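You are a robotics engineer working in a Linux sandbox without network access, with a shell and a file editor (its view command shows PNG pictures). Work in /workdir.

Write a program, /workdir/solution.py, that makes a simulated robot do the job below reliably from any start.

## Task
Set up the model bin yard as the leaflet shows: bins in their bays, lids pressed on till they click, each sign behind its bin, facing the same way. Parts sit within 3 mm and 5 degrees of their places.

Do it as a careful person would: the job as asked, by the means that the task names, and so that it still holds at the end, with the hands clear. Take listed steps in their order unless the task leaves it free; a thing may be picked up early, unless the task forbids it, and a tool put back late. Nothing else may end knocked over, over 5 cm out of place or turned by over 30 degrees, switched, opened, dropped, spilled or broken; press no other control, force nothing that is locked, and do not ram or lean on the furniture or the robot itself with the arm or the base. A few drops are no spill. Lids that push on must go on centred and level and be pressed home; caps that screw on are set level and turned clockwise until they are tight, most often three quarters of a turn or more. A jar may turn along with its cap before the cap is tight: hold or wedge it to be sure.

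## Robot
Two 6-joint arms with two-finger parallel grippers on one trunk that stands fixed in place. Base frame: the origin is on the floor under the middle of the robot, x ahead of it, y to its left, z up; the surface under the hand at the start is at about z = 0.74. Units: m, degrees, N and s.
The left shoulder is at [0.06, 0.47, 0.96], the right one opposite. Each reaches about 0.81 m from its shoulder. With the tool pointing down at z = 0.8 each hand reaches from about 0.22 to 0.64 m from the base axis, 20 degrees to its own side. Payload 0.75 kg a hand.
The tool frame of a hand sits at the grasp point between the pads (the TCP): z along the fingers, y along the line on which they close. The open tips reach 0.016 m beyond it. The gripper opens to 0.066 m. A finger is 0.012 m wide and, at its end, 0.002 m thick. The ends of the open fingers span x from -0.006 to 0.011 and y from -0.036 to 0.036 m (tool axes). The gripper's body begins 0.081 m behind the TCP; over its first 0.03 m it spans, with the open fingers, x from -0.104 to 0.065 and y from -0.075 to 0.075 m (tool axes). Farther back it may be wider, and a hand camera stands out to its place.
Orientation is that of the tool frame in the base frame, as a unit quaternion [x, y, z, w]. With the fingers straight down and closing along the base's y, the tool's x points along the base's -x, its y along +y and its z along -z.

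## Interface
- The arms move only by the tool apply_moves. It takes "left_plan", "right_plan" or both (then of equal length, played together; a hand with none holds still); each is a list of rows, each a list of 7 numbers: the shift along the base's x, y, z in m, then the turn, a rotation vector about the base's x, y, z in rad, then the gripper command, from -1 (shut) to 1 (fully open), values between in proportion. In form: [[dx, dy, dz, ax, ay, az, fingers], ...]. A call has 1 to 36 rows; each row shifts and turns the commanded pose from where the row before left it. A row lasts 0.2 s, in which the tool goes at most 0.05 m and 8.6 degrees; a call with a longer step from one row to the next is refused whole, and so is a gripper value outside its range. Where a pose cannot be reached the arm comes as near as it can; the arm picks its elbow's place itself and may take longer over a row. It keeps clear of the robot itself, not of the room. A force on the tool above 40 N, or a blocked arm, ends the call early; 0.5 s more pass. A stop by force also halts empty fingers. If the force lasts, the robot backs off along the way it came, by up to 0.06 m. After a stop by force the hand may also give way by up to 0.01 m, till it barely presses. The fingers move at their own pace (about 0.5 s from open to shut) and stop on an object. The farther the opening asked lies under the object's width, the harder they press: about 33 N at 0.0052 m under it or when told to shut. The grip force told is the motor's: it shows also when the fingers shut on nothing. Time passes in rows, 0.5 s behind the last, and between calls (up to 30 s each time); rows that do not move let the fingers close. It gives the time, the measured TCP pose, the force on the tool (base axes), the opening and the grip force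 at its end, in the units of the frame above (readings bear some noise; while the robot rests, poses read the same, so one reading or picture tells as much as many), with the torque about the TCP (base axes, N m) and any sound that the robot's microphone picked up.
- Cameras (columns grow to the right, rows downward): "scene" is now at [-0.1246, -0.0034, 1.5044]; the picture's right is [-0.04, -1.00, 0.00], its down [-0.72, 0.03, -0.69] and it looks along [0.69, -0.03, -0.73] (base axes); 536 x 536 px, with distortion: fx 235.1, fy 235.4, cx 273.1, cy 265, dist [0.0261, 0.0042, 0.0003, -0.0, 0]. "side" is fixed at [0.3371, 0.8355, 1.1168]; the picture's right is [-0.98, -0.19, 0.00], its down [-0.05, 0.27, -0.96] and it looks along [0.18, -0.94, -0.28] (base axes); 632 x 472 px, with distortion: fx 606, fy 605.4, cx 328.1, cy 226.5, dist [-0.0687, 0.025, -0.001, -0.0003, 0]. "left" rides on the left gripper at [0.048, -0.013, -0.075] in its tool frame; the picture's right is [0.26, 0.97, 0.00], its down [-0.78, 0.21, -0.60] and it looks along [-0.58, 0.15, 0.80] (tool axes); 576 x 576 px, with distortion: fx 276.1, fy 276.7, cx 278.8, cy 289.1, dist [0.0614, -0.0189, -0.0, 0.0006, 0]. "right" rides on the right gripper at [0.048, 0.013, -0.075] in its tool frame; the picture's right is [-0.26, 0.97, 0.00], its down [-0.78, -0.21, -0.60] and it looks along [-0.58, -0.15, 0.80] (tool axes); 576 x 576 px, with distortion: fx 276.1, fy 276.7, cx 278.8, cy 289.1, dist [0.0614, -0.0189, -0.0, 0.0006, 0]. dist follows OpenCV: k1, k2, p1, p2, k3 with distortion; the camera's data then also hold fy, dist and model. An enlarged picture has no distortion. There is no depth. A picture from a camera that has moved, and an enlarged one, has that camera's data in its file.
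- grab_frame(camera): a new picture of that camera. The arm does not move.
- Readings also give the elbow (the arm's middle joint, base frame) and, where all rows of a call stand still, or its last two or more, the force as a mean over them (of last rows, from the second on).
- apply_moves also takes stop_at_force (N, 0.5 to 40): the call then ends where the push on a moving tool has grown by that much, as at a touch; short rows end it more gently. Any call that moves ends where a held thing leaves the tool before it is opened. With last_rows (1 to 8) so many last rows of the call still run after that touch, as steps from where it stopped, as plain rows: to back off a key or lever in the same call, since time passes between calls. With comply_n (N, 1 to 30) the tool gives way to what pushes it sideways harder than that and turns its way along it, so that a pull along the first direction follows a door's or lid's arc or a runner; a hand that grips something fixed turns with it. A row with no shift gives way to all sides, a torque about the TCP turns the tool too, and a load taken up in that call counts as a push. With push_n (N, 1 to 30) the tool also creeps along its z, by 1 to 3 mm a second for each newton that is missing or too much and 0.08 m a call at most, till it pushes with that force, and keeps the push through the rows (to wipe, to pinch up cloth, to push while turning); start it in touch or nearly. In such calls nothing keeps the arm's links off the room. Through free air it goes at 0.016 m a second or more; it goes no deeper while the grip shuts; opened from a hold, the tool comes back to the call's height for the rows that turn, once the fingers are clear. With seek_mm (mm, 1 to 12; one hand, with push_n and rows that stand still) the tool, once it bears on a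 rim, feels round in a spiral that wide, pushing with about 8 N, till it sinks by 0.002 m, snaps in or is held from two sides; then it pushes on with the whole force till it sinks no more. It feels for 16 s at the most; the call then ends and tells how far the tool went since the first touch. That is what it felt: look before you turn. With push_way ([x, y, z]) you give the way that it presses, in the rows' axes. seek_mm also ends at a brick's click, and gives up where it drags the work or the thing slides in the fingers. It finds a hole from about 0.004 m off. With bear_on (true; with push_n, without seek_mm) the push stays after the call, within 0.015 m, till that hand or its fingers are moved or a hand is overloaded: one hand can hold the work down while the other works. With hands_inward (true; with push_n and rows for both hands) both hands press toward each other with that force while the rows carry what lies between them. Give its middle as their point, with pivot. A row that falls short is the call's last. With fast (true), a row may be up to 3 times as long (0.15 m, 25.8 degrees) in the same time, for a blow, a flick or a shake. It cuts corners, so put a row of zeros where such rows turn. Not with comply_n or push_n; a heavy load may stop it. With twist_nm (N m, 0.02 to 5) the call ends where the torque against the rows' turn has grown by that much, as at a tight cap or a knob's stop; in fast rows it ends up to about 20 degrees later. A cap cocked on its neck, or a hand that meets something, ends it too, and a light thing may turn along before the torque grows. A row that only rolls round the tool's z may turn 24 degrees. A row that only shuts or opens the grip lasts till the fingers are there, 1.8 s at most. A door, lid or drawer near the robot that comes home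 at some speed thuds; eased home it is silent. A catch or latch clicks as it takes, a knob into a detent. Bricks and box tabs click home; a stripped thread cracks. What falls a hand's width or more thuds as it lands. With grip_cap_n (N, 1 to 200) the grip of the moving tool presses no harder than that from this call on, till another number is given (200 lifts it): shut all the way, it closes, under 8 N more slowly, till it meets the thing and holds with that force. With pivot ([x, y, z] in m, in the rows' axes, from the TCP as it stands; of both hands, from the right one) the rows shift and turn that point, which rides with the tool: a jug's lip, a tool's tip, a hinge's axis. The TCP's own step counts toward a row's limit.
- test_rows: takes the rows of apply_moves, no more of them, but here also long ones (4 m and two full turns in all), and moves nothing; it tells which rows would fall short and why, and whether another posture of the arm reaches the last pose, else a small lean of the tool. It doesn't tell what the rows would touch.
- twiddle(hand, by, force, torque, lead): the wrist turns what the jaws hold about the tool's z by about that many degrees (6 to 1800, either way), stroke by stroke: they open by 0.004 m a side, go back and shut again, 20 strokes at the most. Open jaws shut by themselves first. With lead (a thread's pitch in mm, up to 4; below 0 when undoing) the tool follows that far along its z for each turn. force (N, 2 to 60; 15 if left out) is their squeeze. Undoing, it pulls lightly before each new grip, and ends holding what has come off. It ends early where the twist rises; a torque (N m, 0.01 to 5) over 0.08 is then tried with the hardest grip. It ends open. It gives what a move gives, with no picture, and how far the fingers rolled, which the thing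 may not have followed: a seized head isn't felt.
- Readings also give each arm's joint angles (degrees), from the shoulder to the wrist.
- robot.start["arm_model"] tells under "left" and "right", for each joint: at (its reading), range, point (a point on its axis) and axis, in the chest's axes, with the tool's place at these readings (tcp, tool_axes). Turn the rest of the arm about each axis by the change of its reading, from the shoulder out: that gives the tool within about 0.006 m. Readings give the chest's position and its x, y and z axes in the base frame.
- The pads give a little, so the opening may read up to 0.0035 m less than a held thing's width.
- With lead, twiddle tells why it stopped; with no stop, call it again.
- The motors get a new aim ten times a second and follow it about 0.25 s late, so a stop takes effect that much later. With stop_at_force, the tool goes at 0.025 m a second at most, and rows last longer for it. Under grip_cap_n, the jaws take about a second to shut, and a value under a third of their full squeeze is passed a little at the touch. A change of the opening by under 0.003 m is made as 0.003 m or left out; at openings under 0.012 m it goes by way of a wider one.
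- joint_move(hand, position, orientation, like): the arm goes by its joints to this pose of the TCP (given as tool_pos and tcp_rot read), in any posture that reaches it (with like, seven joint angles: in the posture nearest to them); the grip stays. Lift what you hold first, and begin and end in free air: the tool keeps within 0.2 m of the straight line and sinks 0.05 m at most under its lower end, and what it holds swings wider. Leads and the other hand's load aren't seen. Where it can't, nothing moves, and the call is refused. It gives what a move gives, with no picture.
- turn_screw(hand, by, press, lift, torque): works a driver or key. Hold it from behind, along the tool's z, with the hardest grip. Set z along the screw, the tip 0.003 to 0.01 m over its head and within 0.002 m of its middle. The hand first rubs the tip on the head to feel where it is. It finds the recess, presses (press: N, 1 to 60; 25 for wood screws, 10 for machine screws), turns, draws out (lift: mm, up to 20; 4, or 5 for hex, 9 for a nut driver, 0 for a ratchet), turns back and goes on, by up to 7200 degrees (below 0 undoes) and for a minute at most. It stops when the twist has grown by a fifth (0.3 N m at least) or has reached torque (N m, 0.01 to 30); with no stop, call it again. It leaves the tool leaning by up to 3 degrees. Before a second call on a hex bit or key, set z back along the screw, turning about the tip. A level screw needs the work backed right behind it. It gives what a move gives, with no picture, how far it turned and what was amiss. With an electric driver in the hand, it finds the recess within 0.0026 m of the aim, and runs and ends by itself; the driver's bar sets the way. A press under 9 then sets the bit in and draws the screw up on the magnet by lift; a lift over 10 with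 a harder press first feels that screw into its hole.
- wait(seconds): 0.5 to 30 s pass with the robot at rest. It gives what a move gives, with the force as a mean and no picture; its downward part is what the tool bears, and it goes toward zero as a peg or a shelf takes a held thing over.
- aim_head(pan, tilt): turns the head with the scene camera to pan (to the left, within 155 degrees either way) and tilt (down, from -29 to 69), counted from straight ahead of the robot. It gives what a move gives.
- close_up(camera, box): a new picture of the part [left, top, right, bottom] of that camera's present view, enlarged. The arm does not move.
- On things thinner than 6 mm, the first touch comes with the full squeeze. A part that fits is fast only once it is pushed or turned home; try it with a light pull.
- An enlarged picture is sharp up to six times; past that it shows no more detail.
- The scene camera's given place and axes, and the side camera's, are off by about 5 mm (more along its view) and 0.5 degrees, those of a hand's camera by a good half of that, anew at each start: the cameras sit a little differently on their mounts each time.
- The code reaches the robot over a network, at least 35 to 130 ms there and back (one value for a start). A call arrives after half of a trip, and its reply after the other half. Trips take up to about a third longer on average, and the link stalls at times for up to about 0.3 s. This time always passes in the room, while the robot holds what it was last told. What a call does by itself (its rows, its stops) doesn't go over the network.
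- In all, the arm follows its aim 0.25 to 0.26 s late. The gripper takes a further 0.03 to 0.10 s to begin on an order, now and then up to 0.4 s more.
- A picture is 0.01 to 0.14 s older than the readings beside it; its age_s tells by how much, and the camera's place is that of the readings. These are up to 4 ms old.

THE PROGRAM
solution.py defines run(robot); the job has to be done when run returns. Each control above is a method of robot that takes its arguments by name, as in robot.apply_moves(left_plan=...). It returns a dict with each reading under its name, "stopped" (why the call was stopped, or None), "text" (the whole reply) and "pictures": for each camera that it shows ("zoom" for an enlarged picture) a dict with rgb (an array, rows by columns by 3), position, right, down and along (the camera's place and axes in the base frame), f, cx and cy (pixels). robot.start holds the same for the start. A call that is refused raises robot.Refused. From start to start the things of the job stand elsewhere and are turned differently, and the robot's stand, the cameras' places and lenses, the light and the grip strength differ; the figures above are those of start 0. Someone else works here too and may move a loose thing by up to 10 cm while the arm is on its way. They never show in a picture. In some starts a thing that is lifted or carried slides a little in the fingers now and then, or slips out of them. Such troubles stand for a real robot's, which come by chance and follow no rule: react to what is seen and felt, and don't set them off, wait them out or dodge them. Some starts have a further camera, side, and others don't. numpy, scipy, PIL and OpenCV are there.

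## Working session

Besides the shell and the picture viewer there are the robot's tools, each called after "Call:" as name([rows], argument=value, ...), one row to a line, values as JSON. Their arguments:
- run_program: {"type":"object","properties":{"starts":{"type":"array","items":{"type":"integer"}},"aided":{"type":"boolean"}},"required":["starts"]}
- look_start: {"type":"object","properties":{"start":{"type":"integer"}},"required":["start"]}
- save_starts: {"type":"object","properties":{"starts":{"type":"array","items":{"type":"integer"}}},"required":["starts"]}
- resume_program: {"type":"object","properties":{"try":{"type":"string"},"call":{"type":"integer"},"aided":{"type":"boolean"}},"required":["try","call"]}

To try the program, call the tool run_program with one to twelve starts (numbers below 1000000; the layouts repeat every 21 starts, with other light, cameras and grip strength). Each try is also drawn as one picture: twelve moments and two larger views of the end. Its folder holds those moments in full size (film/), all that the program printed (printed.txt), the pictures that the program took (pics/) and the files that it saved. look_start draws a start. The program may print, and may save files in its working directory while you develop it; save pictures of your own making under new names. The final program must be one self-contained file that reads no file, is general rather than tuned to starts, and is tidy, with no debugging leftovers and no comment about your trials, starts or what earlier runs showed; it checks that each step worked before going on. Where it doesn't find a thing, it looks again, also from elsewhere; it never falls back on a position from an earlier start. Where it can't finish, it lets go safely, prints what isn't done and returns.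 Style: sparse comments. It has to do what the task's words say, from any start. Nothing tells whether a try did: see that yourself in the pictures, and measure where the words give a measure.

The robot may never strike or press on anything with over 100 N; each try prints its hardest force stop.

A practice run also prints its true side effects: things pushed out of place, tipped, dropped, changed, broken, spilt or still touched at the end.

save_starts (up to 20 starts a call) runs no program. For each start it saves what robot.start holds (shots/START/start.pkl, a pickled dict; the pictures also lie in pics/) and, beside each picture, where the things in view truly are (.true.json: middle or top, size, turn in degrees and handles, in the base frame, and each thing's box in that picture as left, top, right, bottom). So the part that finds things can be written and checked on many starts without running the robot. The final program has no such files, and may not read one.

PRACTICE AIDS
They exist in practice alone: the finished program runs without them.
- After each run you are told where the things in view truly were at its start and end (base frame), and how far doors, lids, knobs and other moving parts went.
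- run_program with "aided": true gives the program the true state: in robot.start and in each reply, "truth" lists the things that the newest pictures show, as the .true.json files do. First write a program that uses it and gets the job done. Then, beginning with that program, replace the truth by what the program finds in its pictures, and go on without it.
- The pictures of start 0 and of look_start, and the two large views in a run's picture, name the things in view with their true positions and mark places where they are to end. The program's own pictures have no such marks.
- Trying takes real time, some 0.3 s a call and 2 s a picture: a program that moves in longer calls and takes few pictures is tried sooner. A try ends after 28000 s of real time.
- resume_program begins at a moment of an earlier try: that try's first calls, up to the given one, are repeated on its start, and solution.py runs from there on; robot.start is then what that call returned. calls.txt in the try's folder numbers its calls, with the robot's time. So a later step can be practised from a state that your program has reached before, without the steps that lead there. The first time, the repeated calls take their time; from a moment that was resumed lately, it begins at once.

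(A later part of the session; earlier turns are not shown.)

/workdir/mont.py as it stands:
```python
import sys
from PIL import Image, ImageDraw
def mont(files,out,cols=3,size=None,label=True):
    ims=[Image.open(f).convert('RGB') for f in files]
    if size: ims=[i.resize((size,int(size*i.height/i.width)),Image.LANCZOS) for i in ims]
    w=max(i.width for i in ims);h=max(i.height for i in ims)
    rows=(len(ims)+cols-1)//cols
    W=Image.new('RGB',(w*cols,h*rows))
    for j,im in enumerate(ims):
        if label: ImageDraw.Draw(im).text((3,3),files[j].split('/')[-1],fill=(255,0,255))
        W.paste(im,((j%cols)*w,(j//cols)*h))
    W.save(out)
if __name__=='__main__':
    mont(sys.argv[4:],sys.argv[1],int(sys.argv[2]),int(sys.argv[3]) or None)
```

View /tmp/m.png

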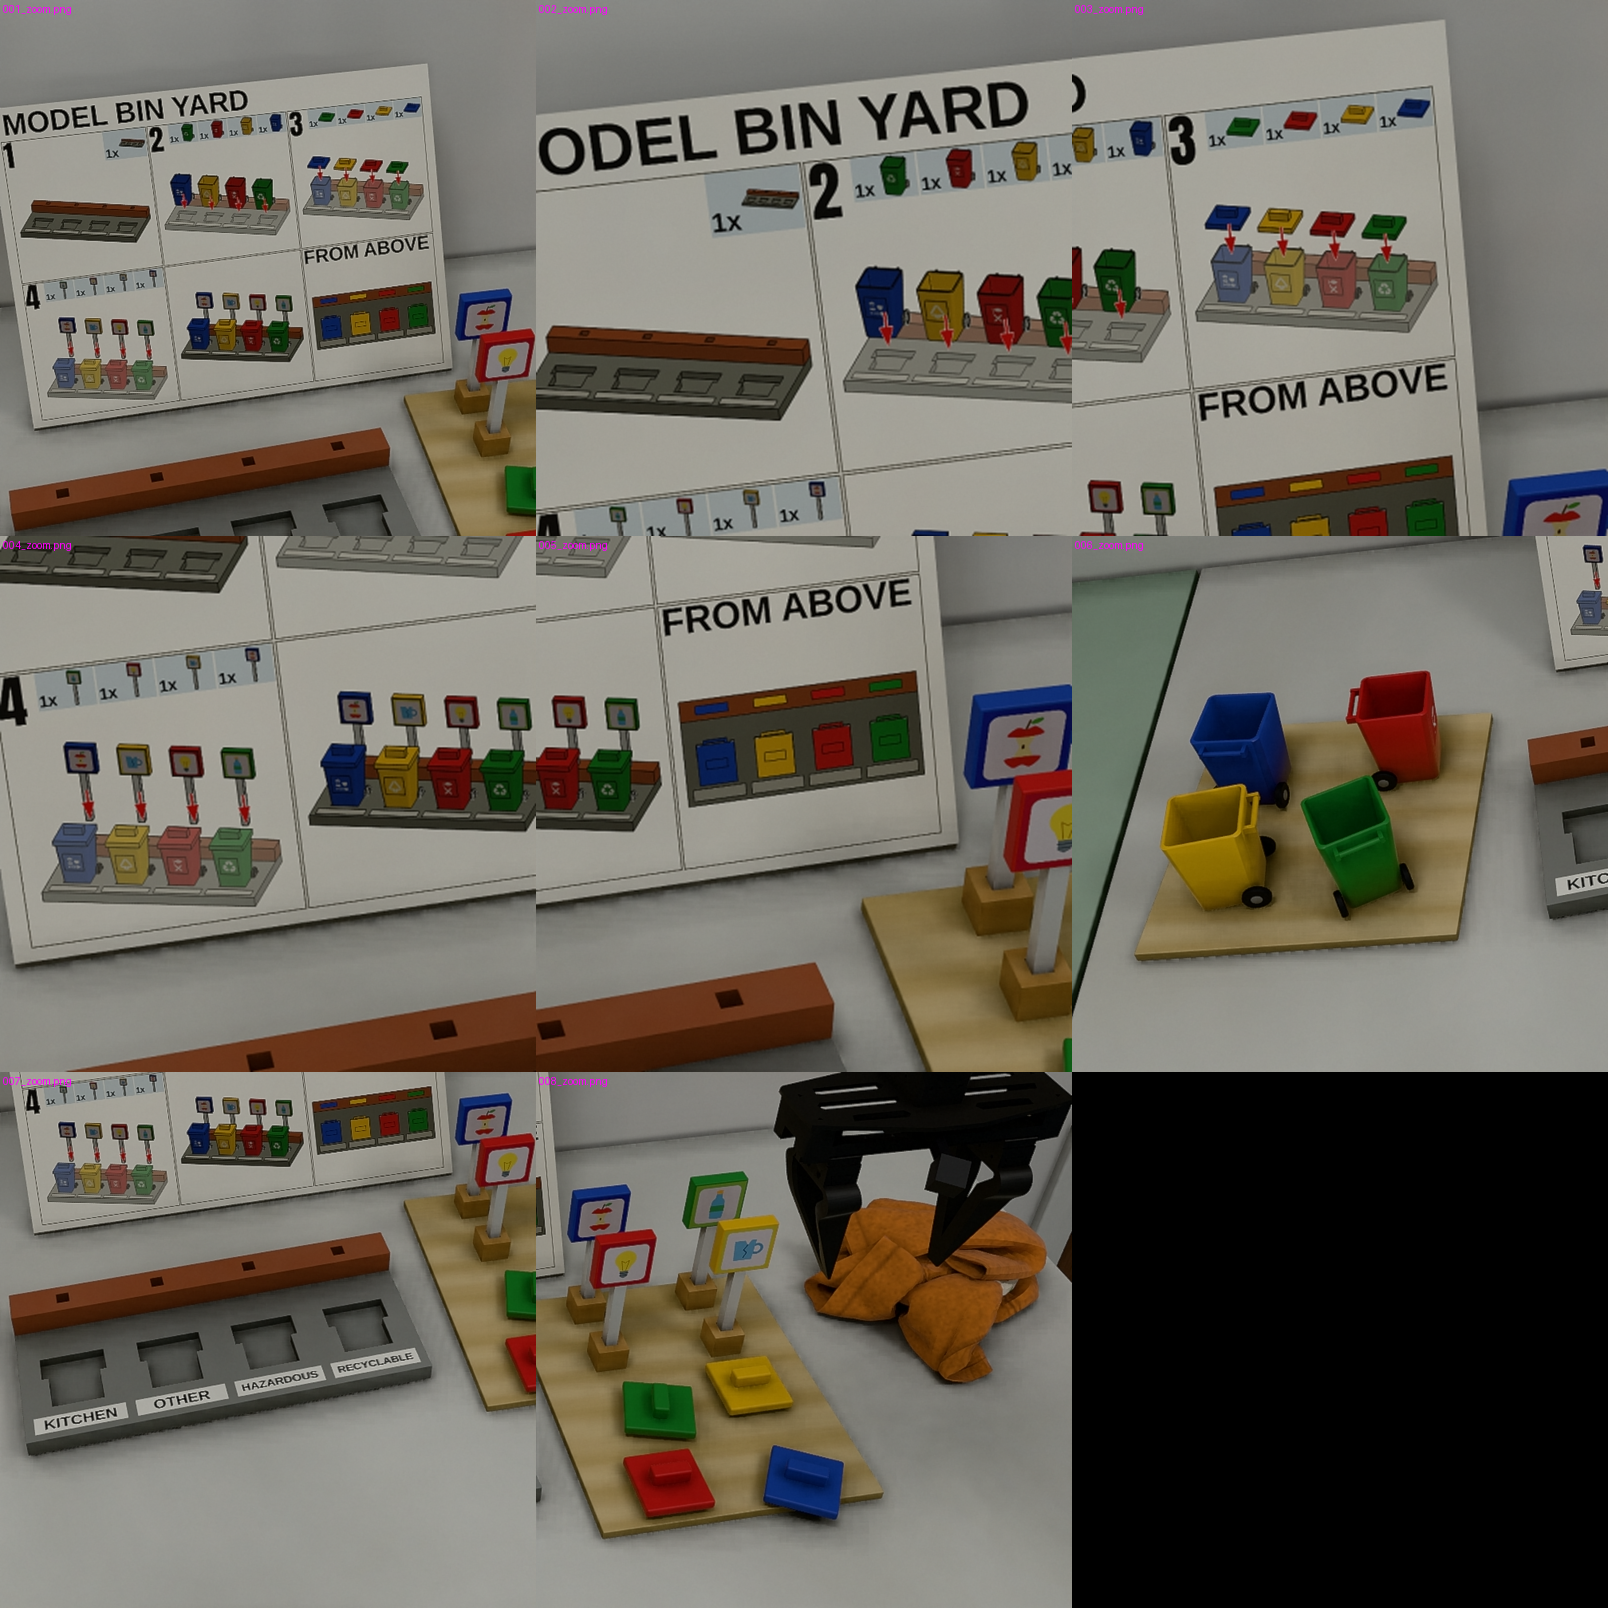

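View /tmp/m1.png

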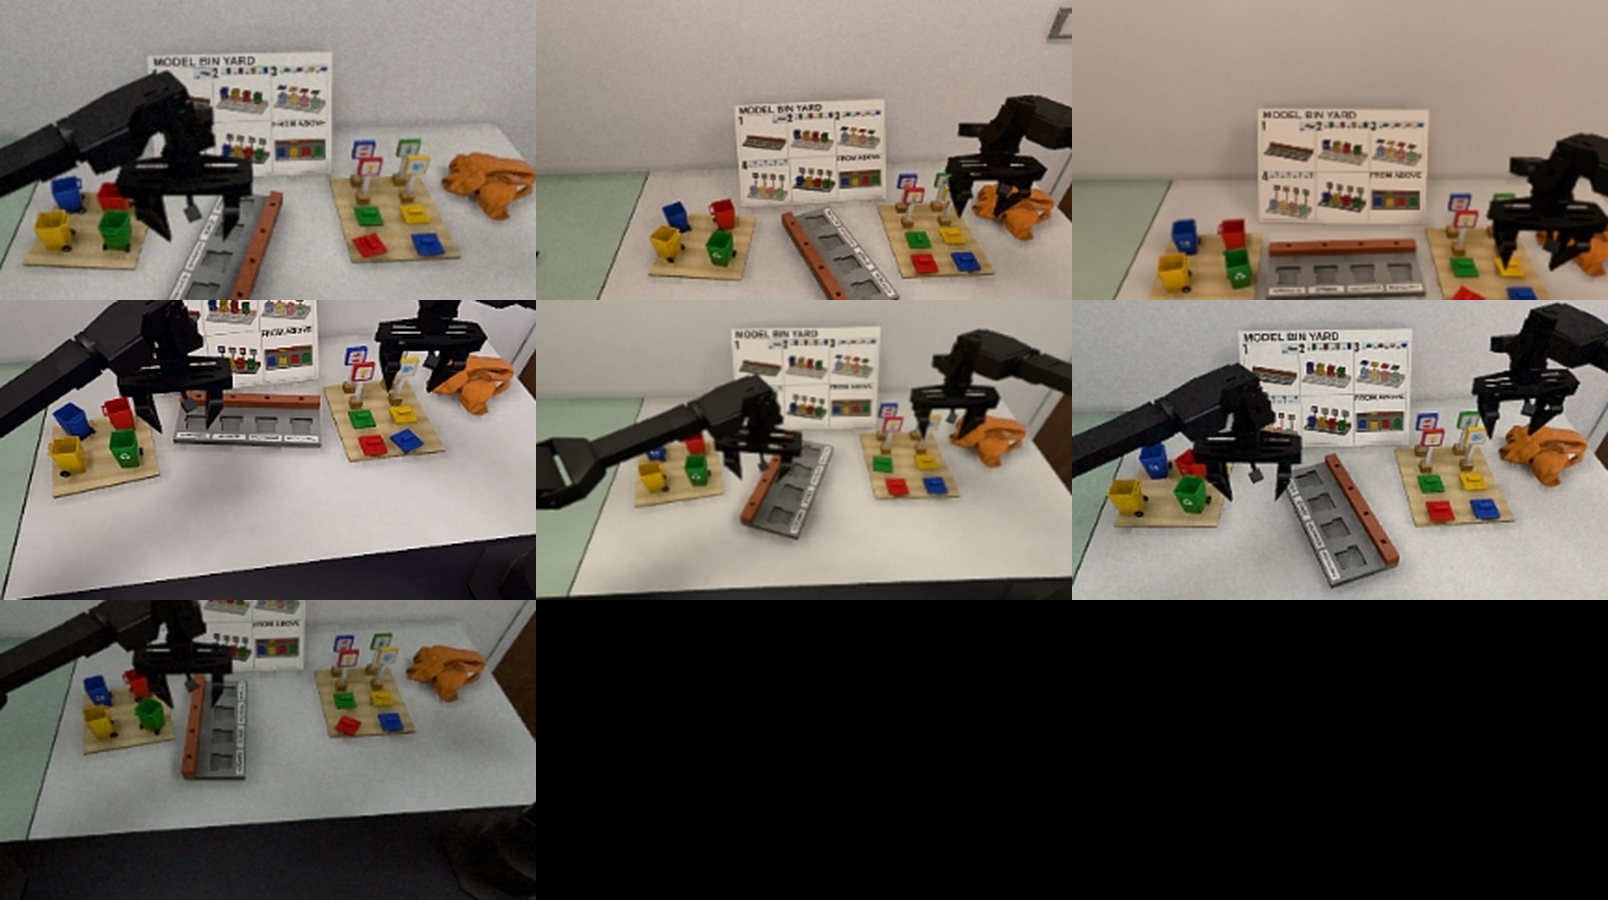

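View /tmp/m2.png

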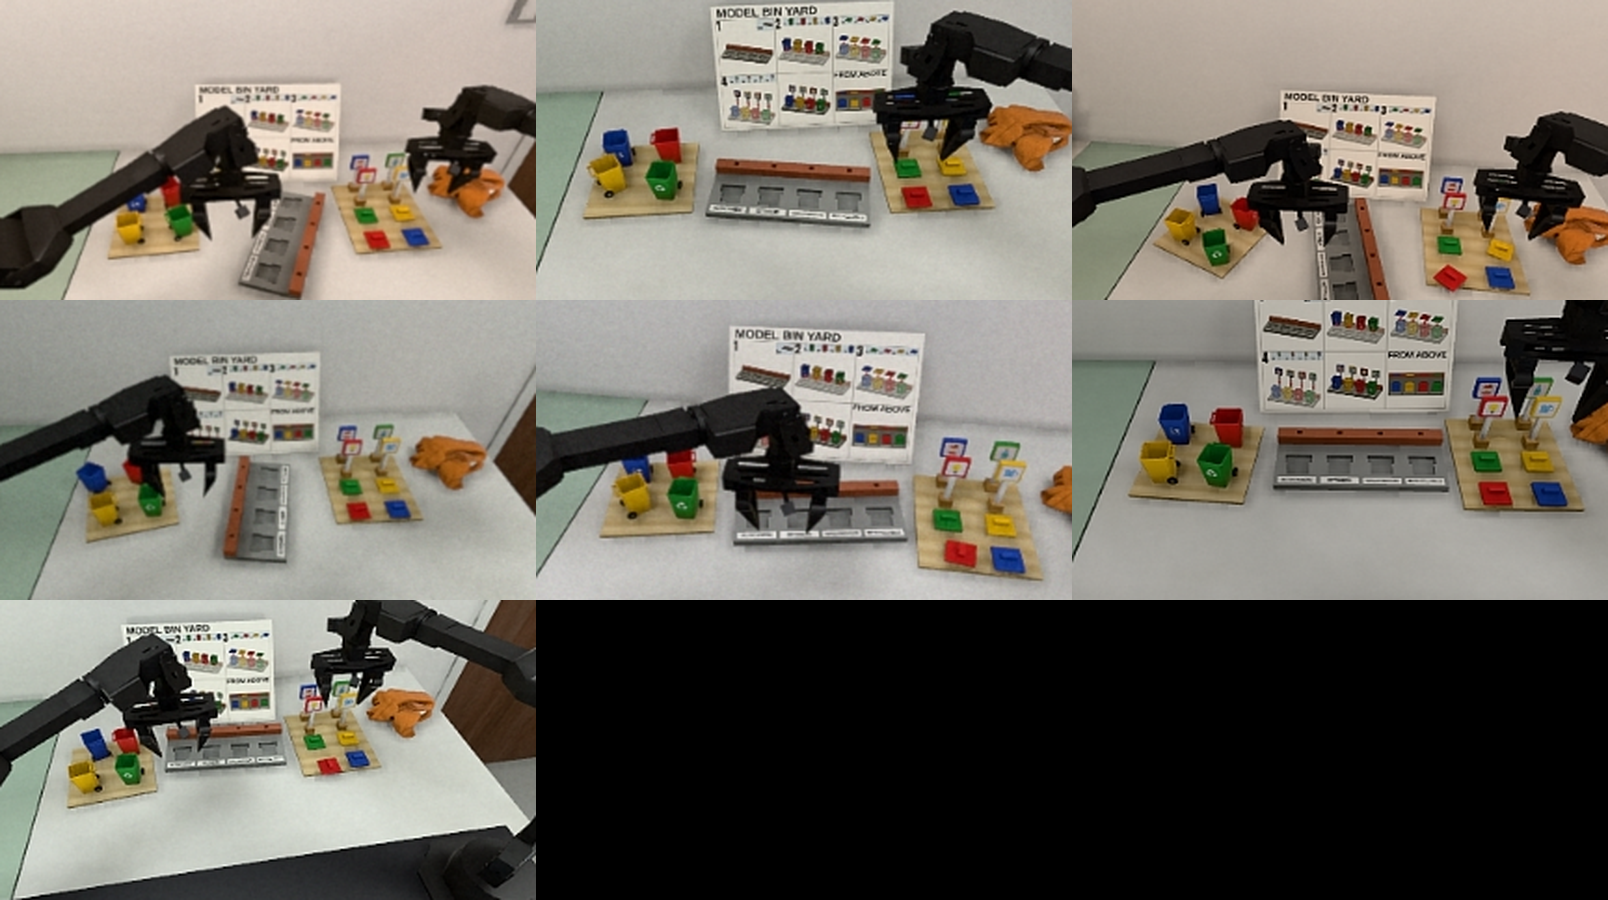

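```bash
cd /workdir; cat > truthlib.py <<'E'
import json,glob
def truth(i):
    T={}
    for k in (i,i+21):
        for f in glob.glob(f'/workdir/shots/{k}/pics/*.true.json'):
            for t in json.load(open(f))['things']: T.setdefault(t['name'],t)
    return T
E
cat > /tmp/a.py <<'E'
import sys; sys.path.insert(0,'/workdir')
from truthlib import *
import numpy as np
L=np.array([.06,.47]);R=np.array([.06,-.47])
for i in range(21):
    T=truth(i); b=T['bin yard base']; c=np.array(b['centre'][:2]); a=np.radians(b['yaw'])
    u=np.array([np.cos(a),np.sin(a)]); v=np.array([-u[1],u[0]])
    d=lambda p:'%.2f/%.2f'%(np.linalg.norm(p-L),np.linalg.norm(p-R))
    print(i,b['yaw'],'bays',[d(c+u*s) for s in (-.12,-.04,.04,.12)],'holes',[d(c+u*s+v*.058) for s in (-.12,-.04,.04,.12)])
    print('      bins',['%.2f'%np.linalg.norm(np.array(T[k+' model bin']['centre'][:2])-L)+'@%d'%T[k+' model bin']['yaw'] for k in ('blue','yellow','red','green')],'lids',['%.2f'%np.linalg.norm(np.array(T[k+' bin lid']['centre'][:2])-R)+'@%d'%T[k+' bin lid']['yaw'] for k in ('blue','yellow','red','green')],'signs',['%.2f'%np.linalg.norm(np.array(T[k+' sign']['centre'][:2])-R) for k in ('apple core','cracked cup','light bulb','bottle')], T['bottle sign']['yaw'])
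E
python3 /tmp/a.py
```

```text
0 4.0 bays ['0.61/0.53', '0.65/0.59', '0.70/0.65', '0.75/0.72'] holes ['0.56/0.58', '0.61/0.63', '0.66/0.69', '0.71/0.75']
      bins ['0.59@-90', '0.48@-178', '0.62@-163', '0.49@-162'] lids ['0.41@-97', '0.49@2', '0.46@-93', '0.54@-93'] signs ['0.65', '0.56', '0.59', '0.62'] -93.0
1 -87.0 bays ['0.66/0.70', '0.71/0.65', '0.78/0.61', '0.84/0.57'] holes ['0.70/0.75', '0.75/0.70', '0.81/0.66', '0.88/0.62']
      bins ['0.60@83', '0.51@-176', '0.65@-1', '0.54@110'] lids ['0.41@-120', '0.51@-90', '0.44@-90', '0.51@-17'] signs ['0.64', '0.57', '0.58', '0.63'] -90.0
2 -32.0 bays ['0.48/0.68', '0.56/0.68', '0.64/0.70', '0.72/0.71'] holes ['0.47/0.74', '0.55/0.74', '0.63/0.75', '0.71/0.77']
      bins ['0.55@-69', '0.45@124', '0.59@18', '0.50@-87'] lids ['0.46@-90', '0.54@-90', '0.51@-90', '0.58@-90'] signs ['0.69', '0.59', '0.63', '0.65'] -90.0
3 -93.0 bays ['0.70/0.74', '0.75/0.69', '0.81/0.64', '0.87/0.60'] holes ['0.75/0.78', '0.80/0.73', '0.85/0.69', '0.91/0.65']
      bins ['0.61@-81', '0.50@-169', '0.63@112', '0.55@-99'] lids ['0.41@-134', '0.51@-90', '0.44@-90', '0.53@-90'] signs ['0.64', '0.57', '0.58', '0.63'] -90.0
4 57.0 bays ['0.75/0.54', '0.72/0.62', '0.71/0.70', '0.70/0.77'] holes ['0.69/0.53', '0.67/0.61', '0.65/0.68', '0.64/0.76']
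      bins ['0.59@-75', '0.48@-163', '0.63@12', '0.54@-93'] lids ['0.43@-90', '0.52@-90', '0.46@-90', '0.54@-90'] signs ['0.65', '0.57', '0.59', '0.63'] -90.0
5 -49.0 bays ['0.56/0.63', '0.64/0.61', '0.72/0.61', '0.80/0.62'] holes ['0.56/0.68', '0.64/0.67', '0.72/0.67', '0.80/0.67']
      bins ['0.59@-123', '0.52@173', '0.62@6', '0.54@157'] lids ['0.43@-90', '0.53@-7', '0.46@-90', '0.54@-90'] signs ['0.65', '0.57', '0.59', '0.63'] -90.0
6 -160.0 bays ['0.72/0.76', '0.68/0.69', '0.65/0.62', '0.63/0.54'] holes ['0.77/0.74', '0.74/0.67', '0.71/0.59', '0.68/0.52']
      bins ['0.60@-74', '0.50@-171', '0.62@92', '0.54@-101'] lids ['0.42@-93', '0.50@-93', '0.44@-120', '0.52@-105'] signs ['0.64', '0.56', '0.59', '0.62'] -93.0
7 161.0 bays ['0.75/0.70', '0.68/0.66', '0.61/0.63', '0.54/0.60'] holes ['0.78/0.65', '0.71/0.61', '0.64/0.57', '0.58/0.55']
      bins ['0.60@-165', '0.49@-177', '0.61@173', '0.53@80'] lids ['0.43@-90', '0.52@-90', '0.47@-166', '0.54@-90'] signs ['0.65', '0.57', '0.59', '0.63'] -90.0
8 20.0 bays ['0.74/0.46', '0.76/0.53', '0.78/0.61', '0.82/0.69'] holes ['0.69/0.48', '0.70/0.55', '0.73/0.63', '0.76/0.70']
      bins ['0.63@118', '0.55@156', '0.68@16', '0.59@-108'] lids ['0.43@-90', '0.51@-90', '0.44@-90', '0.52@-2'] signs ['0.64', '0.57', '0.58', '0.63'] -90.0
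9 -88.0 bays ['0.63/0.75', '0.69/0.69', '0.75/0.64', '0.81/0.60'] holes ['0.68/0.79', '0.73/0.74', '0.79/0.69', '0.85/0.65']
      bins ['0.60@-80', '0.50@-168', '0.64@7', '0.56@-75'] lids ['0.43@-90', '0.52@-90', '0.46@-40', '0.54@-90'] signs ['0.65', '0.57', '0.59', '0.63'] -90.0
10 -101.0 bays ['0.72/0.76', '0.76/0.70', '0.81/0.64', '0.86/0.59'] holes ['0.77/0.80', '0.81/0.74', '0.85/0.68', '0.90/0.63']
      bins ['0.58@134', '0.49@1', '0.63@13', '0.55@-92'] lids ['0.43@-69', '0.51@-90', '0.44@-90', '0.53@-90'] signs ['0.64', '0.57', '0.58', '0.63'] -90.0
11 -21.0 bays ['0.57/0.59', '0.64/0.62', '0.71/0.65', '0.79/0.70'] holes ['0.54/0.65', '0.62/0.67', '0.69/0.71', '0.77/0.74']
      bins ['0.58@-72', '0.48@-160', '0.63@15', '0.54@-90'] lids ['0.43@-90', '0.52@-90', '0.46@-90', '0.54@80'] signs ['0.65', '0.57', '0.59', '0.63'] -90.0
12 -163.0 bays ['0.74/0.70', '0.71/0.63', '0.68/0.56', '0.65/0.49'] holes ['0.79/0.68', '0.76/0.61', '0.73/0.53', '0.71/0.46']
      bins ['0.62@-87', '0.50@-179', '0.62@-125', '0.54@-105'] lids ['0.43@-90', '0.52@-90', '0.46@-90', '0.54@-90'] signs ['0.65', '0.57', '0.59', '0.63'] -90.0
13 -5.0 bays ['0.54/0.62', '0.59/0.66', '0.66/0.70', '0.72/0.76'] holes ['0.50/0.67', '0.56/0.71', '0.62/0.75', '0.69/0.80']
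      bins ['0.58@-73', '0.48@-161', '0.63@23', '0.53@59'] lids ['0.43@-90', '0.52@-90', '0.46@56', '0.54@-90'] signs ['0.65', '0.57', '0.59', '0.63'] -90.0
14 160.0 bays ['0.84/0.64', '0.77/0.59', '0.70/0.55', '0.64/0.52'] holes ['0.87/0.60', '0.80/0.55', '0.74/0.50', '0.68/0.47']
      bins ['0.61@-78', '0.51@-166', '0.66@117', '0.58@24'] lids ['0.43@-88', '0.52@-88', '0.44@-88', '0.53@-88'] signs ['0.64', '0.57', '0.58', '0.63'] -88.0
15 -99.0 bays ['0.61/0.73', '0.66/0.66', '0.71/0.60', '0.76/0.54'] holes ['0.66/0.76', '0.70/0.70', '0.75/0.64', '0.80/0.58']
      bins ['0.60@-81', '0.52@31', '0.63@6', '0.54@-99'] lids ['0.43@-90', '0.52@-90', '0.46@-90', '0.54@-90'] signs ['0.65', '0.57', '0.59', '0.63'] -90.0
16 -168.0 bays ['0.71/0.80', '0.66/0.73', '0.61/0.66', '0.57/0.60'] holes ['0.75/0.77', '0.70/0.70', '0.66/0.63', '0.62/0.57']
      bins ['0.58@111', '0.47@167', '0.56@-18', '0.44@-67'] lids ['0.46@-90', '0.53@68', '0.50@50', '0.58@-90'] signs ['0.68', '0.59', '0.63', '0.65'] -90.0
17 -8.0 bays ['0.61/0.55', '0.67/0.60', '0.73/0.65', '0.79/0.70'] holes ['0.57/0.60', '0.63/0.64', '0.69/0.69', '0.76/0.74']
      bins ['0.56@153', '0.47@-158', '0.62@162', '0.53@-88'] lids ['0.43@-90', '0.52@-90', '0.46@-90', '0.54@-90'] signs ['0.65', '0.57', '0.59', '0.63'] -90.0
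18 -81.0 bays ['0.57/0.80', '0.62/0.75', '0.68/0.70', '0.74/0.66'] holes ['0.61/0.84', '0.66/0.79', '0.72/0.75', '0.78/0.71']
      bins ['0.56@-71', '0.47@40', '0.58@-160', '0.50@-89'] lids ['0.46@-90', '0.54@-90', '0.50@171', '0.58@-90'] signs ['0.68', '0.59', '0.63', '0.65'] -90.0
19 -90.0 bays ['0.65/0.74', '0.70/0.69', '0.76/0.64', '0.82/0.59'] holes ['0.70/0.79', '0.75/0.73', '0.80/0.69', '0.86/0.65']
      bins ['0.61@-87', '0.50@-175', '0.63@0', '0.53@-105'] lids ['0.43@-90', '0.52@-90', '0.46@-90', '0.54@-90'] signs ['0.65', '0.57', '0.59', '0.63'] -90.0
20 -95.0 bays ['0.67/0.77', '0.72/0.71', '0.77/0.66', '0.82/0.61'] holes ['0.72/0.81', '0.76/0.75', '0.81/0.70', '0.86/0.65']
      bins ['0.59@110', '0.48@-165', '0.62@10', '0.53@-95'] lids ['0.43@-90', '0.52@-90', '0.44@2', '0.54@-90'] signs ['0.65', '0.57', '0.59', '0.63'] -90.0
```

Call:
look_start(start=10)

```text
t: 0.0
left_tool_pos: [0.3503, 0.039, 1.0244]
left_tcp_rot: [0.003, 1.0, 0.007, -0.005]
left_ft_force: [0.9, -0.7, 1.2]
left_ft_torque: [0.01, -0.01, -0.04]
left_gripper_width: 0.0659
left_grip_force: 0.0
left_joint angles: [56.0, 37.4, 0.0, 40.6, 0.0, 103.0, 55.7]
left_elbow: [0.188, 0.2799, 1.1619]
right_tool_pos: [0.3912, -0.3332, 1.025]
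right_tcp_rot: [-0.001, 1.0, -0.003, -0.006]
right_ft_force: [-0.7, 0.0, 0.2]
right_ft_torque: [0.06, 0.01, 0.01]
right_gripper_width: 0.0659
right_grip_force: 0.0
right_joint angles: [22.4, 0.7, 0.0, 95.9, 0.0, 84.2, 22.3]
right_elbow: [0.1179, -0.446, 1.2591]
chest position: [-0.0001, 0.0, 0.96]
chest axes: [[1.0, 0.0, 0.0], [0.0, 1.0, 0.0], [0.0, 0.0, 1.0]]
head pan, tilt: [-8.3, 52.5]
pictures: runs/004_start10/pics/000_scene.png, runs/004_start10/pics/000_right.png, runs/004_start10/pics/000_left.png, runs/004_start10/pics/000_side.png
```

View /workdir/runs/004_start10/pics/000_side.png

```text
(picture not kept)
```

```bash
cd /workdir; cat > explib.py <<'E'
import numpy as np, pickle
from scipy.spatial.transform import Rotation as Rot
np.set_printoptions(precision=4,suppress=True,linewidth=160)
SH={'left':np.array([.06,.47,.96]),'right':np.array([.06,-.47,.96])}
def Rz(a): return Rot.from_euler('z',a,degrees=True).as_matrix()
def Ry(a): return Rot.from_euler('y',a,degrees=True).as_matrix()
def tool(az,tilt=0): return Rz(az)@Ry(180-tilt)
class X:
    def __init__(s,robot):
        s.r=robot; s.last=robot.start; s.g={'left':1,'right':1}; s.log=[]
    def pose(s,h): return np.array(s.last[h+'_tool_pos']),Rot.from_quat(s.last[h+'_tcp_rot']).as_matrix()
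    def rows(s,h,rows,**k):
        for i in range(0,len(rows),36):
            s.last=s.r.apply_moves(**{h+'_plan':[list(map(float,r)) for r in rows[i:i+36]]},**k)
            if s.last['stopped']: print('STOP',s.last['stopped']); break
        return s.last
    def rel(s,h,d,w=(0,0,0),step=.03,**k):
        d=np.array(d,float);w=np.array(w,float)
        n=max(1,int(np.ceil(max(np.linalg.norm(d)/step,np.linalg.norm(w)/.12))))
        return s.rows(h,[[*(d/n),*(w/n),s.g[h]]]*n,**k)
    def go(s,h,p,R=None,it=1,**k):
        for i in range(it):
            p0,R0=s.pose(h)
            w=Rot.from_matrix(R@R0.T).as_rotvec() if R is not None else np.zeros(3)
            s.rel(h,np.array(p)-p0,w,**k)
            p0,R0=s.pose(h)
            print(h,'err',(p0-p)*1000,np.degrees(Rot.from_matrix(R0@R.T).as_rotvec()) if R is not None else '',s.last[h+'_ft_force'])
    def grip(s,h,g,**k):
        s.g[h]=g; s.rows(h,[[0,0,0,0,0,0,g]],**k); print('grip',s.last[h+'_gripper_width'],s.last[h+'_grip_force'])
    def pic(s,cam,box=None,tag=''):
        r=s.r.close_up(camera=cam,box=[float(b) for b in box]) if box is not None else s.r.grab_frame(camera=cam)
        p=list(r['pictures'].values())[0]
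        s.log.append(dict(tag=tag,cam=cam,pic=p,truth=r.get('truth'),state={k:v for k,v in s.last.items() if k not in('pictures','text')}))
        return p
    def zoom(s,cam,P,size,full,tag=''):
        d=np.array(P)-full['position']; z=d@full['along']
        u=full['cx']+full['f']*(d@full['right'])/z; v=full['cy']+full['f']*(d@full['down'])/z
        r=max(full['f']*size/z/2,full['rgb'].shape[0]/12); H,W=full['rgb'].shape[:2]
        u=np.clip(u,r,W-r);v=np.clip(v,r,H-r)
        return s.pic(cam,[u-r,v-r,u+r,v+r],tag)
    def save(s): pickle.dump(s.log,open('log.pkl','wb'))
E
cat > solution.py <<'E'
import sys; sys.path.insert(0,'/workdir')
from explib import *
def run(robot):
    x=X(robot); h='left'
    x.go(h,[.40,.013,.86],tool(4),it=3)
    print(x.last['text'])
    x.pic('left'); 
    for ax in range(3):
        for st in (.001,)*6+(-.001,)*8+(.0005,)*6:
            p0,R0=x.pose(h); d=np.zeros(3); d[ax]=st
            x.rel(h,d); p1,R1=x.pose(h)
            print(ax,st,(p1-p0)*1000,np.degrees(Rot.from_matrix(R1@R0.T).as_rotvec()),x.last[h+'_ft_force'])
    x.go(h,[.40,.013,.81],tool(4),it=2)
    x.pic('left'); x.zoom('scene',[.4,.013,.8],.2,robot.start['pictures']['scene'])
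    x.go(h,[.40,.013,.778],tool(4),it=2)
    x.pic('left')
    x.grip(h,-1)
    x.pic('left'); x.zoom('scene',[.4,.013,.8],.2,robot.start['pictures']['scene'])
    for i in range(8):
        x.rel(h,[-.01,.005,0],step=.005)
        print(x.pose(h)[0],x.last[h+'_ft_force'],x.last[h+'_ft_torque'],x.last['stopped'])
        if x.last['stopped']: break
    x.pic('left')
    x.grip(h,1)
    x.rel(h,[0,0,.1])
    x.pic('scene')
    x.save()
E
```

```text
(no output)
```

Call:
run_program(starts=[0], aided=true)

```text
start 0: the program ran to its end; ended at 73 s after 86 calls; force stops 0; side effects: none; picture: runs/005_start0/film.png
truly, at the start (base frame, m): bin yard base middle [0.506, -0.038, 0.76], turned 4.0 degrees; blue model bin middle [0.633, 0.317, 0.786], turned -90.0 degrees; apple core sign middle [0.682, -0.295, 0.815], turned -93.0 degrees; yellow model bin middle [0.52, 0.329, 0.786], turned -178.0 degrees; cracked cup sign middle [0.616, -0.391, 0.815], turned -93.0 degrees; red model bin middle [0.633, 0.233, 0.786], turned -163.0 degrees; light bulb sign middle [0.622, -0.292, 0.815], turned -93.0 degrees; green model bin middle [0.49, 0.226, 0.786], turned -162.0 degrees; bottle sign middle [0.676, -0.395, 0.815], turned -93.0 degrees; blue bin lid middle [0.457, -0.38, 0.76], turned -97.0 degrees; yellow bin lid middle [0.541, -0.371, 0.76], turned 2.0 degrees; red bin lid middle [0.479, -0.283, 0.76], turned -93.0 degrees; green bin lid middle [0.565, -0.288, 0.76], turned -93.0 degrees; model bin board middle [0.566, 0.27, 0.744], turned -98.0 degrees; lid and sign board middle [0.574, -0.339, 0.755], turned -93.0 degrees
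truly, at the end (base frame, m): bin yard base middle [0.453, 0.012, 0.76], turned 5.0 degrees; blue model bin middle [0.633, 0.317, 0.786], turned -90.0 degrees; apple core sign middle [0.682, -0.295, 0.815], turned -93.0 degrees; yellow model bin middle [0.52, 0.329, 0.786], turned -178.0 degrees; cracked cup sign middle [0.616, -0.391, 0.815], turned -93.0 degrees; red model bin middle [0.633, 0.233, 0.786], turned -163.0 degrees; light bulb sign middle [0.622, -0.292, 0.815], turned -93.0 degrees; green model bin middle [0.49, 0.226, 0.786], turned -162.0 degrees; bottle sign middle [0.676, -0.395, 0.815], turned -93.0 degrees; blue bin lid middle [0.457, -0.38, 0.76], turned -97.0 degrees; yellow bin lid middle [0.541, -0.371, 0.76], turned 2.0 degrees; red bin lid middle [0.479, -0.283, 0.76], turned -93.0 degrees; green bin lid middle [0.565, -0.288, 0.76], turned -93.0 degrees; model bin board middle [0.566, 0.27, 0.744], turned -98.0 degrees; lid and sign board middle [0.574, -0.339, 0.755], turned -93.0 degrees
[-7.8, 11.5, -1.7]
1 -0.001 [ 0.  -1.9  0.5] [-0.1146 -0.0041 -0.1146] [-8.9, 11.4, -0.4]
1 -0.001 [-0.2 -1.7  0.6] [0. 0. 0.] [-8.8, 11.6, -1.6]
1 0.0005 [-0.1 -0.1 -0.3] [0. 0. 0.] [-10.3, 13.2, -0.7]
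1 0.0005 [-0.2  0.6 -0.9] [0.1104 0.1187 0.    ] [3.9, -4.0, 2.0]
1 0.0005 [-0.1  0.2 -0.2] [ 0.1146  0.0041 -0.0001] [-3.0, 4.6, 0.1]
1 0.0005 [-0.5  0.2 -0.8] [0. 0. 0.] [4.7, -6.4, 2.5]
1 0.0005 [-0.1  0.1 -0.2] [0. 0. 0.] [3.7, -6.5, 1.6]
1 0.0005 [-0.2  0.3 -1. ] [0.1104 0.1187 0.0001] [4.6, -6.8, 1.8]
2 0.001 [0.  0.1 0. ] [0. 0. 0.] [3.1, -5.0, 2.1]
2 0.001 [ 0.   0.  -0.1] [0. 0. 0.] [1.4, -3.5, -0.4]
2 0.001 [0.  0.1 0. ] [0. 0. 0.] [2.0, -1.7, -1.1]
2 0.001 [-0.4  0.4 -0.5] [0.1104 0.1187 0.0001] [7.3, -8.9, -0.2]
2 0.001 [-0.1  0.7 -0.7] [0.1104 0.1187 0.0001] [6.8, -10.3, -2.9]
2 0.001 [-0.1  0.1  0.1] [0. 0. 0.] [5.5, -8.6, -1.5]
2 -0.001 [-0.1  0.1  0.1] [0. 0. 0.] [0.3, 0.0, -1.8]
2 -0.001 [0.1 0.  0.1] [0. 0. 0.] [4.5, -3.8, -0.8]
2 -0.001 [0.  0.  0.1] [0. 0. 0.] [3.9, -6.6, -0.7]
2 -0.001 [ 0.  -0.1  0. ] [0. 0. 0.] [5.5, -7.3, 0.2]
2 -0.001 [ 0.1 -0.1 -0.7] [ 0.0041 -0.1146 -0.0006] [6.0, -8.9, 1.0]
2 -0.001 [-0.2  0.6 -1.1] [0.1104 0.1187 0.0002] [1.5, -1.6, 0.8]
2 -0.001 [ 0.1 -0.4 -0.7] [-0.225  -0.1228  0.0002] [5.4, -8.8, 0.9]
2 -0.001 [-0.1  0.  -0.1] [0. 0. 0.] [5.9, -7.6, 0.6]
2 0.0005 [0.  0.1 0. ] [0. 0. 0.] [4.5, -7.9, 1.1]
2 0.0005 [0. 0. 0.] [0. 0. 0.] [0.9, -0.9, -1.2]
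2 0.0005 [0. 0. 0.] [0. 0. 0.] [0.9, -0.9, -1.2]
2 0.0005 [-0.1  0.2 -0.2] [ 0.1146  0.0041 -0.0003] [5.7, -9.9, 0.4]
2 0.0005 [0. 0. 0.] [0. 0. 0.] [6.8, -9.1, -0.6]
2 0.0005 [0.  0.1 0. ] [0. 0. 0.] [7.4, -8.8, -0.4]
left err [-0.3 -1.5 11.4] [-0.5568 -0.4782  0.1276] [0.7, -1.3, 3.8]
left err [-1.9  0.5 -2.4] [0.1106 0.1186 0.0131] [-7.3, 8.8, 1.2]
left err [-0.3 -0.4  2.9] [-0.2211 -0.2371  0.0131] [-0.3, -1.2, 2.5]
left err [ 0.3  0.6 -0.8] [-0.2331  0.1066 -0.1015] [-6.3, 7.6, 3.3]
grip 0.028 32.8
[0.3993 0.0159 0.7764] [14.6, -17.4, 1.4] [-0.14, 0.36, -0.14] None
[0.3937 0.0233 0.7763] [13.4, -15.1, 2.5] [-0.42, -0.16, -0.22] None
[0.3872 0.03   0.7762] [13.8, -14.9, -0.5] [-0.32, -0.19, -0.21] None
[0.3805 0.0367 0.7762] [15.3, -15.3, 0.7] [-0.02, 0.17, -0.18] None
[0.3725 0.0438 0.7765] [14.5, -12.4, -1.1] [-0.33, -0.16, -0.18] None
[0.3644 0.0501 0.7762] [14.0, -11.7, -0.1] [-0.02, 0.0, -0.14] None
[0.356  0.056  0.7762] [14.5, -11.7, -0.2] [-0.18, -0.11, -0.08] None
[0.3462 0.0618 0.7765] [13.6, -10.3, 0.0] [-0.43, -0.14, -0.08] None
grip 0.066 0.1
```

```bash
cd /workdir; d=$(ls -d runs/* | tail -1); cat $d/printed.txt; ls $d/pics; python3 mont.py /tmp/m.png 3 500 $(ls $d/pics/*.png | tail -n +5)
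```

```text
left err [-0.5  2.3 -0.1] [-0.2249 -0.1225 -0.3343] [-8.4, 11.3, -0.9]
left err [0.8 0.1 0.3] [-0.      0.      0.1276] [-7.5, 12.0, -0.7]
left err [ 0.5 -0.2  0.1] [-0.      0.      0.2422] [-8.9, 11.9, -0.5]
t: 3.3
left_tool_pos: [0.4005, 0.0128, 0.8601]
left_tcp_rot: [-0.037, 0.999, 0.0, 0.0]
left_ft_force: [-8.9, 11.9, -0.5]
left_ft_torque: [-0.19, -0.1, -0.02]
left_gripper_width: 0.066
left_grip_force: 0.1
left_joint angles: [53.3, 51.9, 0.0, 45.5, 0.1, 82.7, 57.4]
left_elbow: [0.2231, 0.2508, 1.0979]
right_tool_pos: [0.3582, -0.2754, 1.093]
right_tcp_rot: [-0.002, 1.0, -0.004, -0.006]
right_ft_force: [0.9, 1.0, 1.2]
right_ft_torque: [0.0, 0.07, 0.01]
right_gripper_width: 0.066
right_grip_force: 0.1
right_joint angles: [33.1, 0.3, 0.0, 83.4, -0.1, 97.2, 32.9]
right_elbow: [0.111, -0.4369, 1.26]
left joints allow a turn about the tool's z of: [230.0, -110.0]
chest position: [-0.0, 0.0, 0.9601]
chest axes: [[1.0, 0.0, 0.0], [0.0, 1.0, 0.0], [0.0, 0.0, 1.0]]
head pan, tilt: [-2.4, 46.5]
0 0.001 [-0.1 -0.1  0. ] [ 0.      0.     -0.1146] [-8.6, 11.8, -0.7]
0 0.001 [ 0.  -0.1  0. ] [0. 0. 0.] [-7.9, 9.6, -1.0]
0 0.001 [ 0.5 -0.3 -0.4] [0. 0. 0.] [-8.4, 10.4, -0.3]
0 0.001 [ 0.6 -1.1  0.5] [0. 0. 0.] [-9.6, 13.5, -0.9]
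0 0.001 [ 0.4 -0.5  0.2] [0. 0. 0.] [-9.4, 11.8, -0.8]
0 0.001 [ 1.3  0.7 -0.2] [0. 0. 0.] [-9.8, 12.9, -0.8]
0 -0.001 [ 0.1 -0.1  0. ] [0. 0. 0.] [0.5, 0.3, 1.5]
0 -0.001 [-0.1  0.  -0.1] [0. 0. 0.] [0.5, 0.4, 0.5]
0 -0.001 [-0.4  0.6 -1.2] [0.225  0.1228 0.    ] [4.3, -4.8, 2.3]
0 -0.001 [-1.1  0.5 -2.8] [0.1064 0.233  0.1149] [5.3, -7.9, 1.6]
0 -0.001 [-1.5  1.1 -3.9] [ 0.3351  0.2418 -0.0003] [5.7, -8.5, -0.2]
0 -0.001 [-1.  -0.6 -0.1] [-0.0006  0.0007 -0.1145] [7.1, -8.2, -0.2]
0 -0.001 [-1.4  0.8 -2.7] [ 0.2291  0.0083 -0.0011] [8.8, -13.2, -0.6]
0 -0.001 [-1.5  0.3 -2.4] [0.2208 0.2373 0.0007] [9.9, -12.1, -1.3]
0 0.0005 [0.  0.  0.1] [-0.1104 -0.1187 -0.0003] [6.7, -8.6, -1.3]
0 0.0005 [0.  0.  0.2] [0. 0. 0.] [7.5, -8.7, -1.8]
0 0.0005 [0.  0.1 0.3] [0. 0. 0.] [-0.7, 1.4, -2.9]
0 0.0005 [ 0.  -0.1  0.3] [0. 0. 0.] [-0.9, 0.4, -2.8]
0 0.0005 [ 0.9 -1.   2.3] [-0.1145 -0.0041  0.0007] [-3.4, 5.2, -3.3]
0 0.0005 [ 0.2 -0.6  1.4] [-0.2208 -0.2374 -0.0005] [-4.3, 6.2, -2.7]
1 0.001 [-0.2  0.5 -1. ] [ 0.225   0.1228 -0.0002] [8.2, -11.2, -0.4]
1 0.001 [ 0.4  0.4 -0.2] [0. 0. 0.] [9.6, -11.3, -0.1]
1 0.001 [-1.1  2.3 -4.5] [0.4458 0.3601 0.0005] [11.7, -16.2, -1.6]
1 0.001 [ 0.8  1.  -0.2] [-0.1104 -0.1187 -0.0005] [10.6, -15.0, -1.4]
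1 0.001 [-0.3  1.2  0.5] [0. 0. 0.] [10.9, -16.3, -1.1]
1 0.001 [-0.4  1.1  0. ] [0. 0. 0.] [11.2, -15.1, -1.9]
1 -0.001 [0.1 0.1 0.1] [0. 0. 0.] [8.5, -11.3, -2.0]
1 -0.001 [0.  0.  0.3] [0. 0. 0.] [1.4, -1.0, -3.3]
1 -0.001 [ 1.9 -2.4  5.3] [-0.5603 -0.3643  0.0002] [-3.9, 5.7, -2.4]
1 -0.001 [ 0.4 -0.4  1.3] [-0.1146 -0.0041  0.0005] [-4.8, 8.0, -2.2]
1 -0.001 [ 1.  -1.3  3.9] [-0.2209 -0.2374 -0.0002] [-6.3, 9.3, -0.8]
1 -0.001 [ 0.7 -1.3  2.5] [-0.2206 -0.2377  0.1143] [-7.8, 11.5, -1.7]
1 -0.001 [ 0.  -1.9  0.5] [-0.1146 -0.0041 -0.1146] [-8.9, 11.4, -0.4]
1 -0.001 [-0.2 -1.7  0.6] [0. 0. 0.] [-8.8, 11.6, -1.6]
1 0.0005 [-0.1 -0.1 -0.3] [0. 0. 0.] [-10.3, 13.2, -0.7]
1 0.0005 [-0.2  0.6 -0.9] [0.1104 0.1187 0.    ] [3.9, -4.0, 2.0]
1 0.0005 [-0.1  0.2 -0.2] [ 0.1146  0.0041 -0.0001] [-3.0, 4.6, 0.1]
1 0.0005 [-0.5  0.2 -0.8] [0. 0. 0.] [4.7, -6.4, 2.5]
1 0.0005 [-0.1  0.1 -0.2] [0. 0. 0.] [3.7, -6.5, 1.6]
1 0.0005 [-0.2  0.3 -1. ] [0.1104 0.1187 0.0001] [4.6, -6.8, 1.8]
2 0.001 [0.  0.1 0. ] [0. 0. 0.] [3.1, -5.0, 2.1]
2 0.001 [ 0.   0.  -0.1] [0. 0. 0.] [1.4, -3.5, -0.4]
2 0.001 [0.  0.1 0. ] [0. 0. 0.] [2.0, -1.7, -1.1]
2 0.001 [-0.4  0.4 -0.5] [0.1104 0.1187 0.0001] [7.3, -8.9, -0.2]
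2 0.001 [-0.1  0.7 -0.7] [0.1104 0.1187 0.0001] [6.8, -10.3, -2.9]
2 0.001 [-0.1  0.1  0.1] [0. 0. 0.] [5.5, -8.6, -1.5]
2 -0.001 [-0.1  0.1  0.1] [0. 0. 0.] [0.3, 0.0, -1.8]
2 -0.001 [0.1 0.  0.1] [0. 0. 0.] [4.5, -3.8, -0.8]
2 -0.001 [0.  0.  0.1] [0. 0. 0.] [3.9, -6.6, -0.7]
2 -0.001 [ 0.  -0.1  0. ] [0. 0. 0.] [5.5, -7.3, 0.2]
2 -0.001 [ 0.1 -0.1 -0.7] [ 0.0041 -0.1146 -0.0006] [6.0, -8.9, 1.0]
2 -0.001 [-0.2  0.6 -1.1] [0.1104 0.1187 0.0002] [1.5, -1.6, 0.8]
2 -0.001 [ 0.1 -0.4 -0.7] [-0.225  -0.1228  0.0002] [5.4, -8.8, 0.9]
2 -0.001 [-0.1  0.  -0.1] [0. 0. 0.] [5.9, -7.6, 0.6]
2 0.0005 [0.  0.1 0. ] [0. 0. 0.] [4.5, -7.9, 1.1]
2 0.0005 [0. 0. 0.] [0. 0. 0.] [0.9, -0.9, -1.2]
2 0.0005 [0. 0. 0.] [0. 0. 0.] [0.9, -0.9, -1.2]
2 0.0005 [-0.1  0.2 -0.2] [ 0.1146  0.0041 -0.0003] [5.7, -9.9, 0.4]
2 0.0005 [0. 0. 0.] [0. 0. 0.] [6.8, -9.1, -0.6]
2 0.0005 [0.  0.1 0. ] [0. 0. 0.] [7.4, -8.8, -0.4]
left err [-0.3 -1.5 11.4] [-0.5568 -0.4782  0.1276] [0.7, -1.3, 3.8]
left err [-1.9  0.5 -2.4] [0.1106 0.1186 0.0131] [-7.3, 8.8, 1.2]
left err [-0.3 -0.4  2.9] [-0.2211 -0.2371  0.0131] [-0.3, -1.2, 2.5]
left err [ 0.3  0.6 -0.8] [-0.2331  0.1066 -0.1015] [-6.3, 7.6, 3.3]
grip 0.028 32.8
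[0.3993 0.0159 0.7764] [14.6, -17.4, 1.4] [-0.14, 0.36, -0.14] None
[0.3937 0.0233 0.7763] [13.4, -15.1, 2.5] [-0.42, -0.16, -0.22] None
[0.3872 0.03   0.7762] [13.8, -14.9, -0.5] [-0.32, -0.19, -0.21] None
[0.3805 0.0367 0.7762] [15.3, -15.3, 0.7] [-0.02, 0.17, -0.18] None
[0.3725 0.0438 0.7765] [14.5, -12.4, -1.1] [-0.33, -0.16, -0.18] None
[0.3644 0.0501 0.7762] [14.0, -11.7, -0.1] [-0.02, 0.0, -0.14] None
[0.356  0.056  0.7762] [14.5, -11.7, -0.2] [-0.18, -0.11, -0.08] None
[0.3462 0.0618 0.7765] [13.6, -10.3, 0.0] [-0.43, -0.14, -0.08] None
grip 0.066 0.1
000_left.json
000_left.png
000_right.json
000_right.png
000_scene.json
000_scene.png
000_side.json
000_side.png
004_left.json
004_left.png
077_left.json
077_left.png
078_zoom.json
078_zoom.png
082_left.json
082_left.png
084_left.json
084_left.png
085_zoom.json
085_zoom.png
096_left.json
096_left.png
099_scene.json
099_scene.png
```

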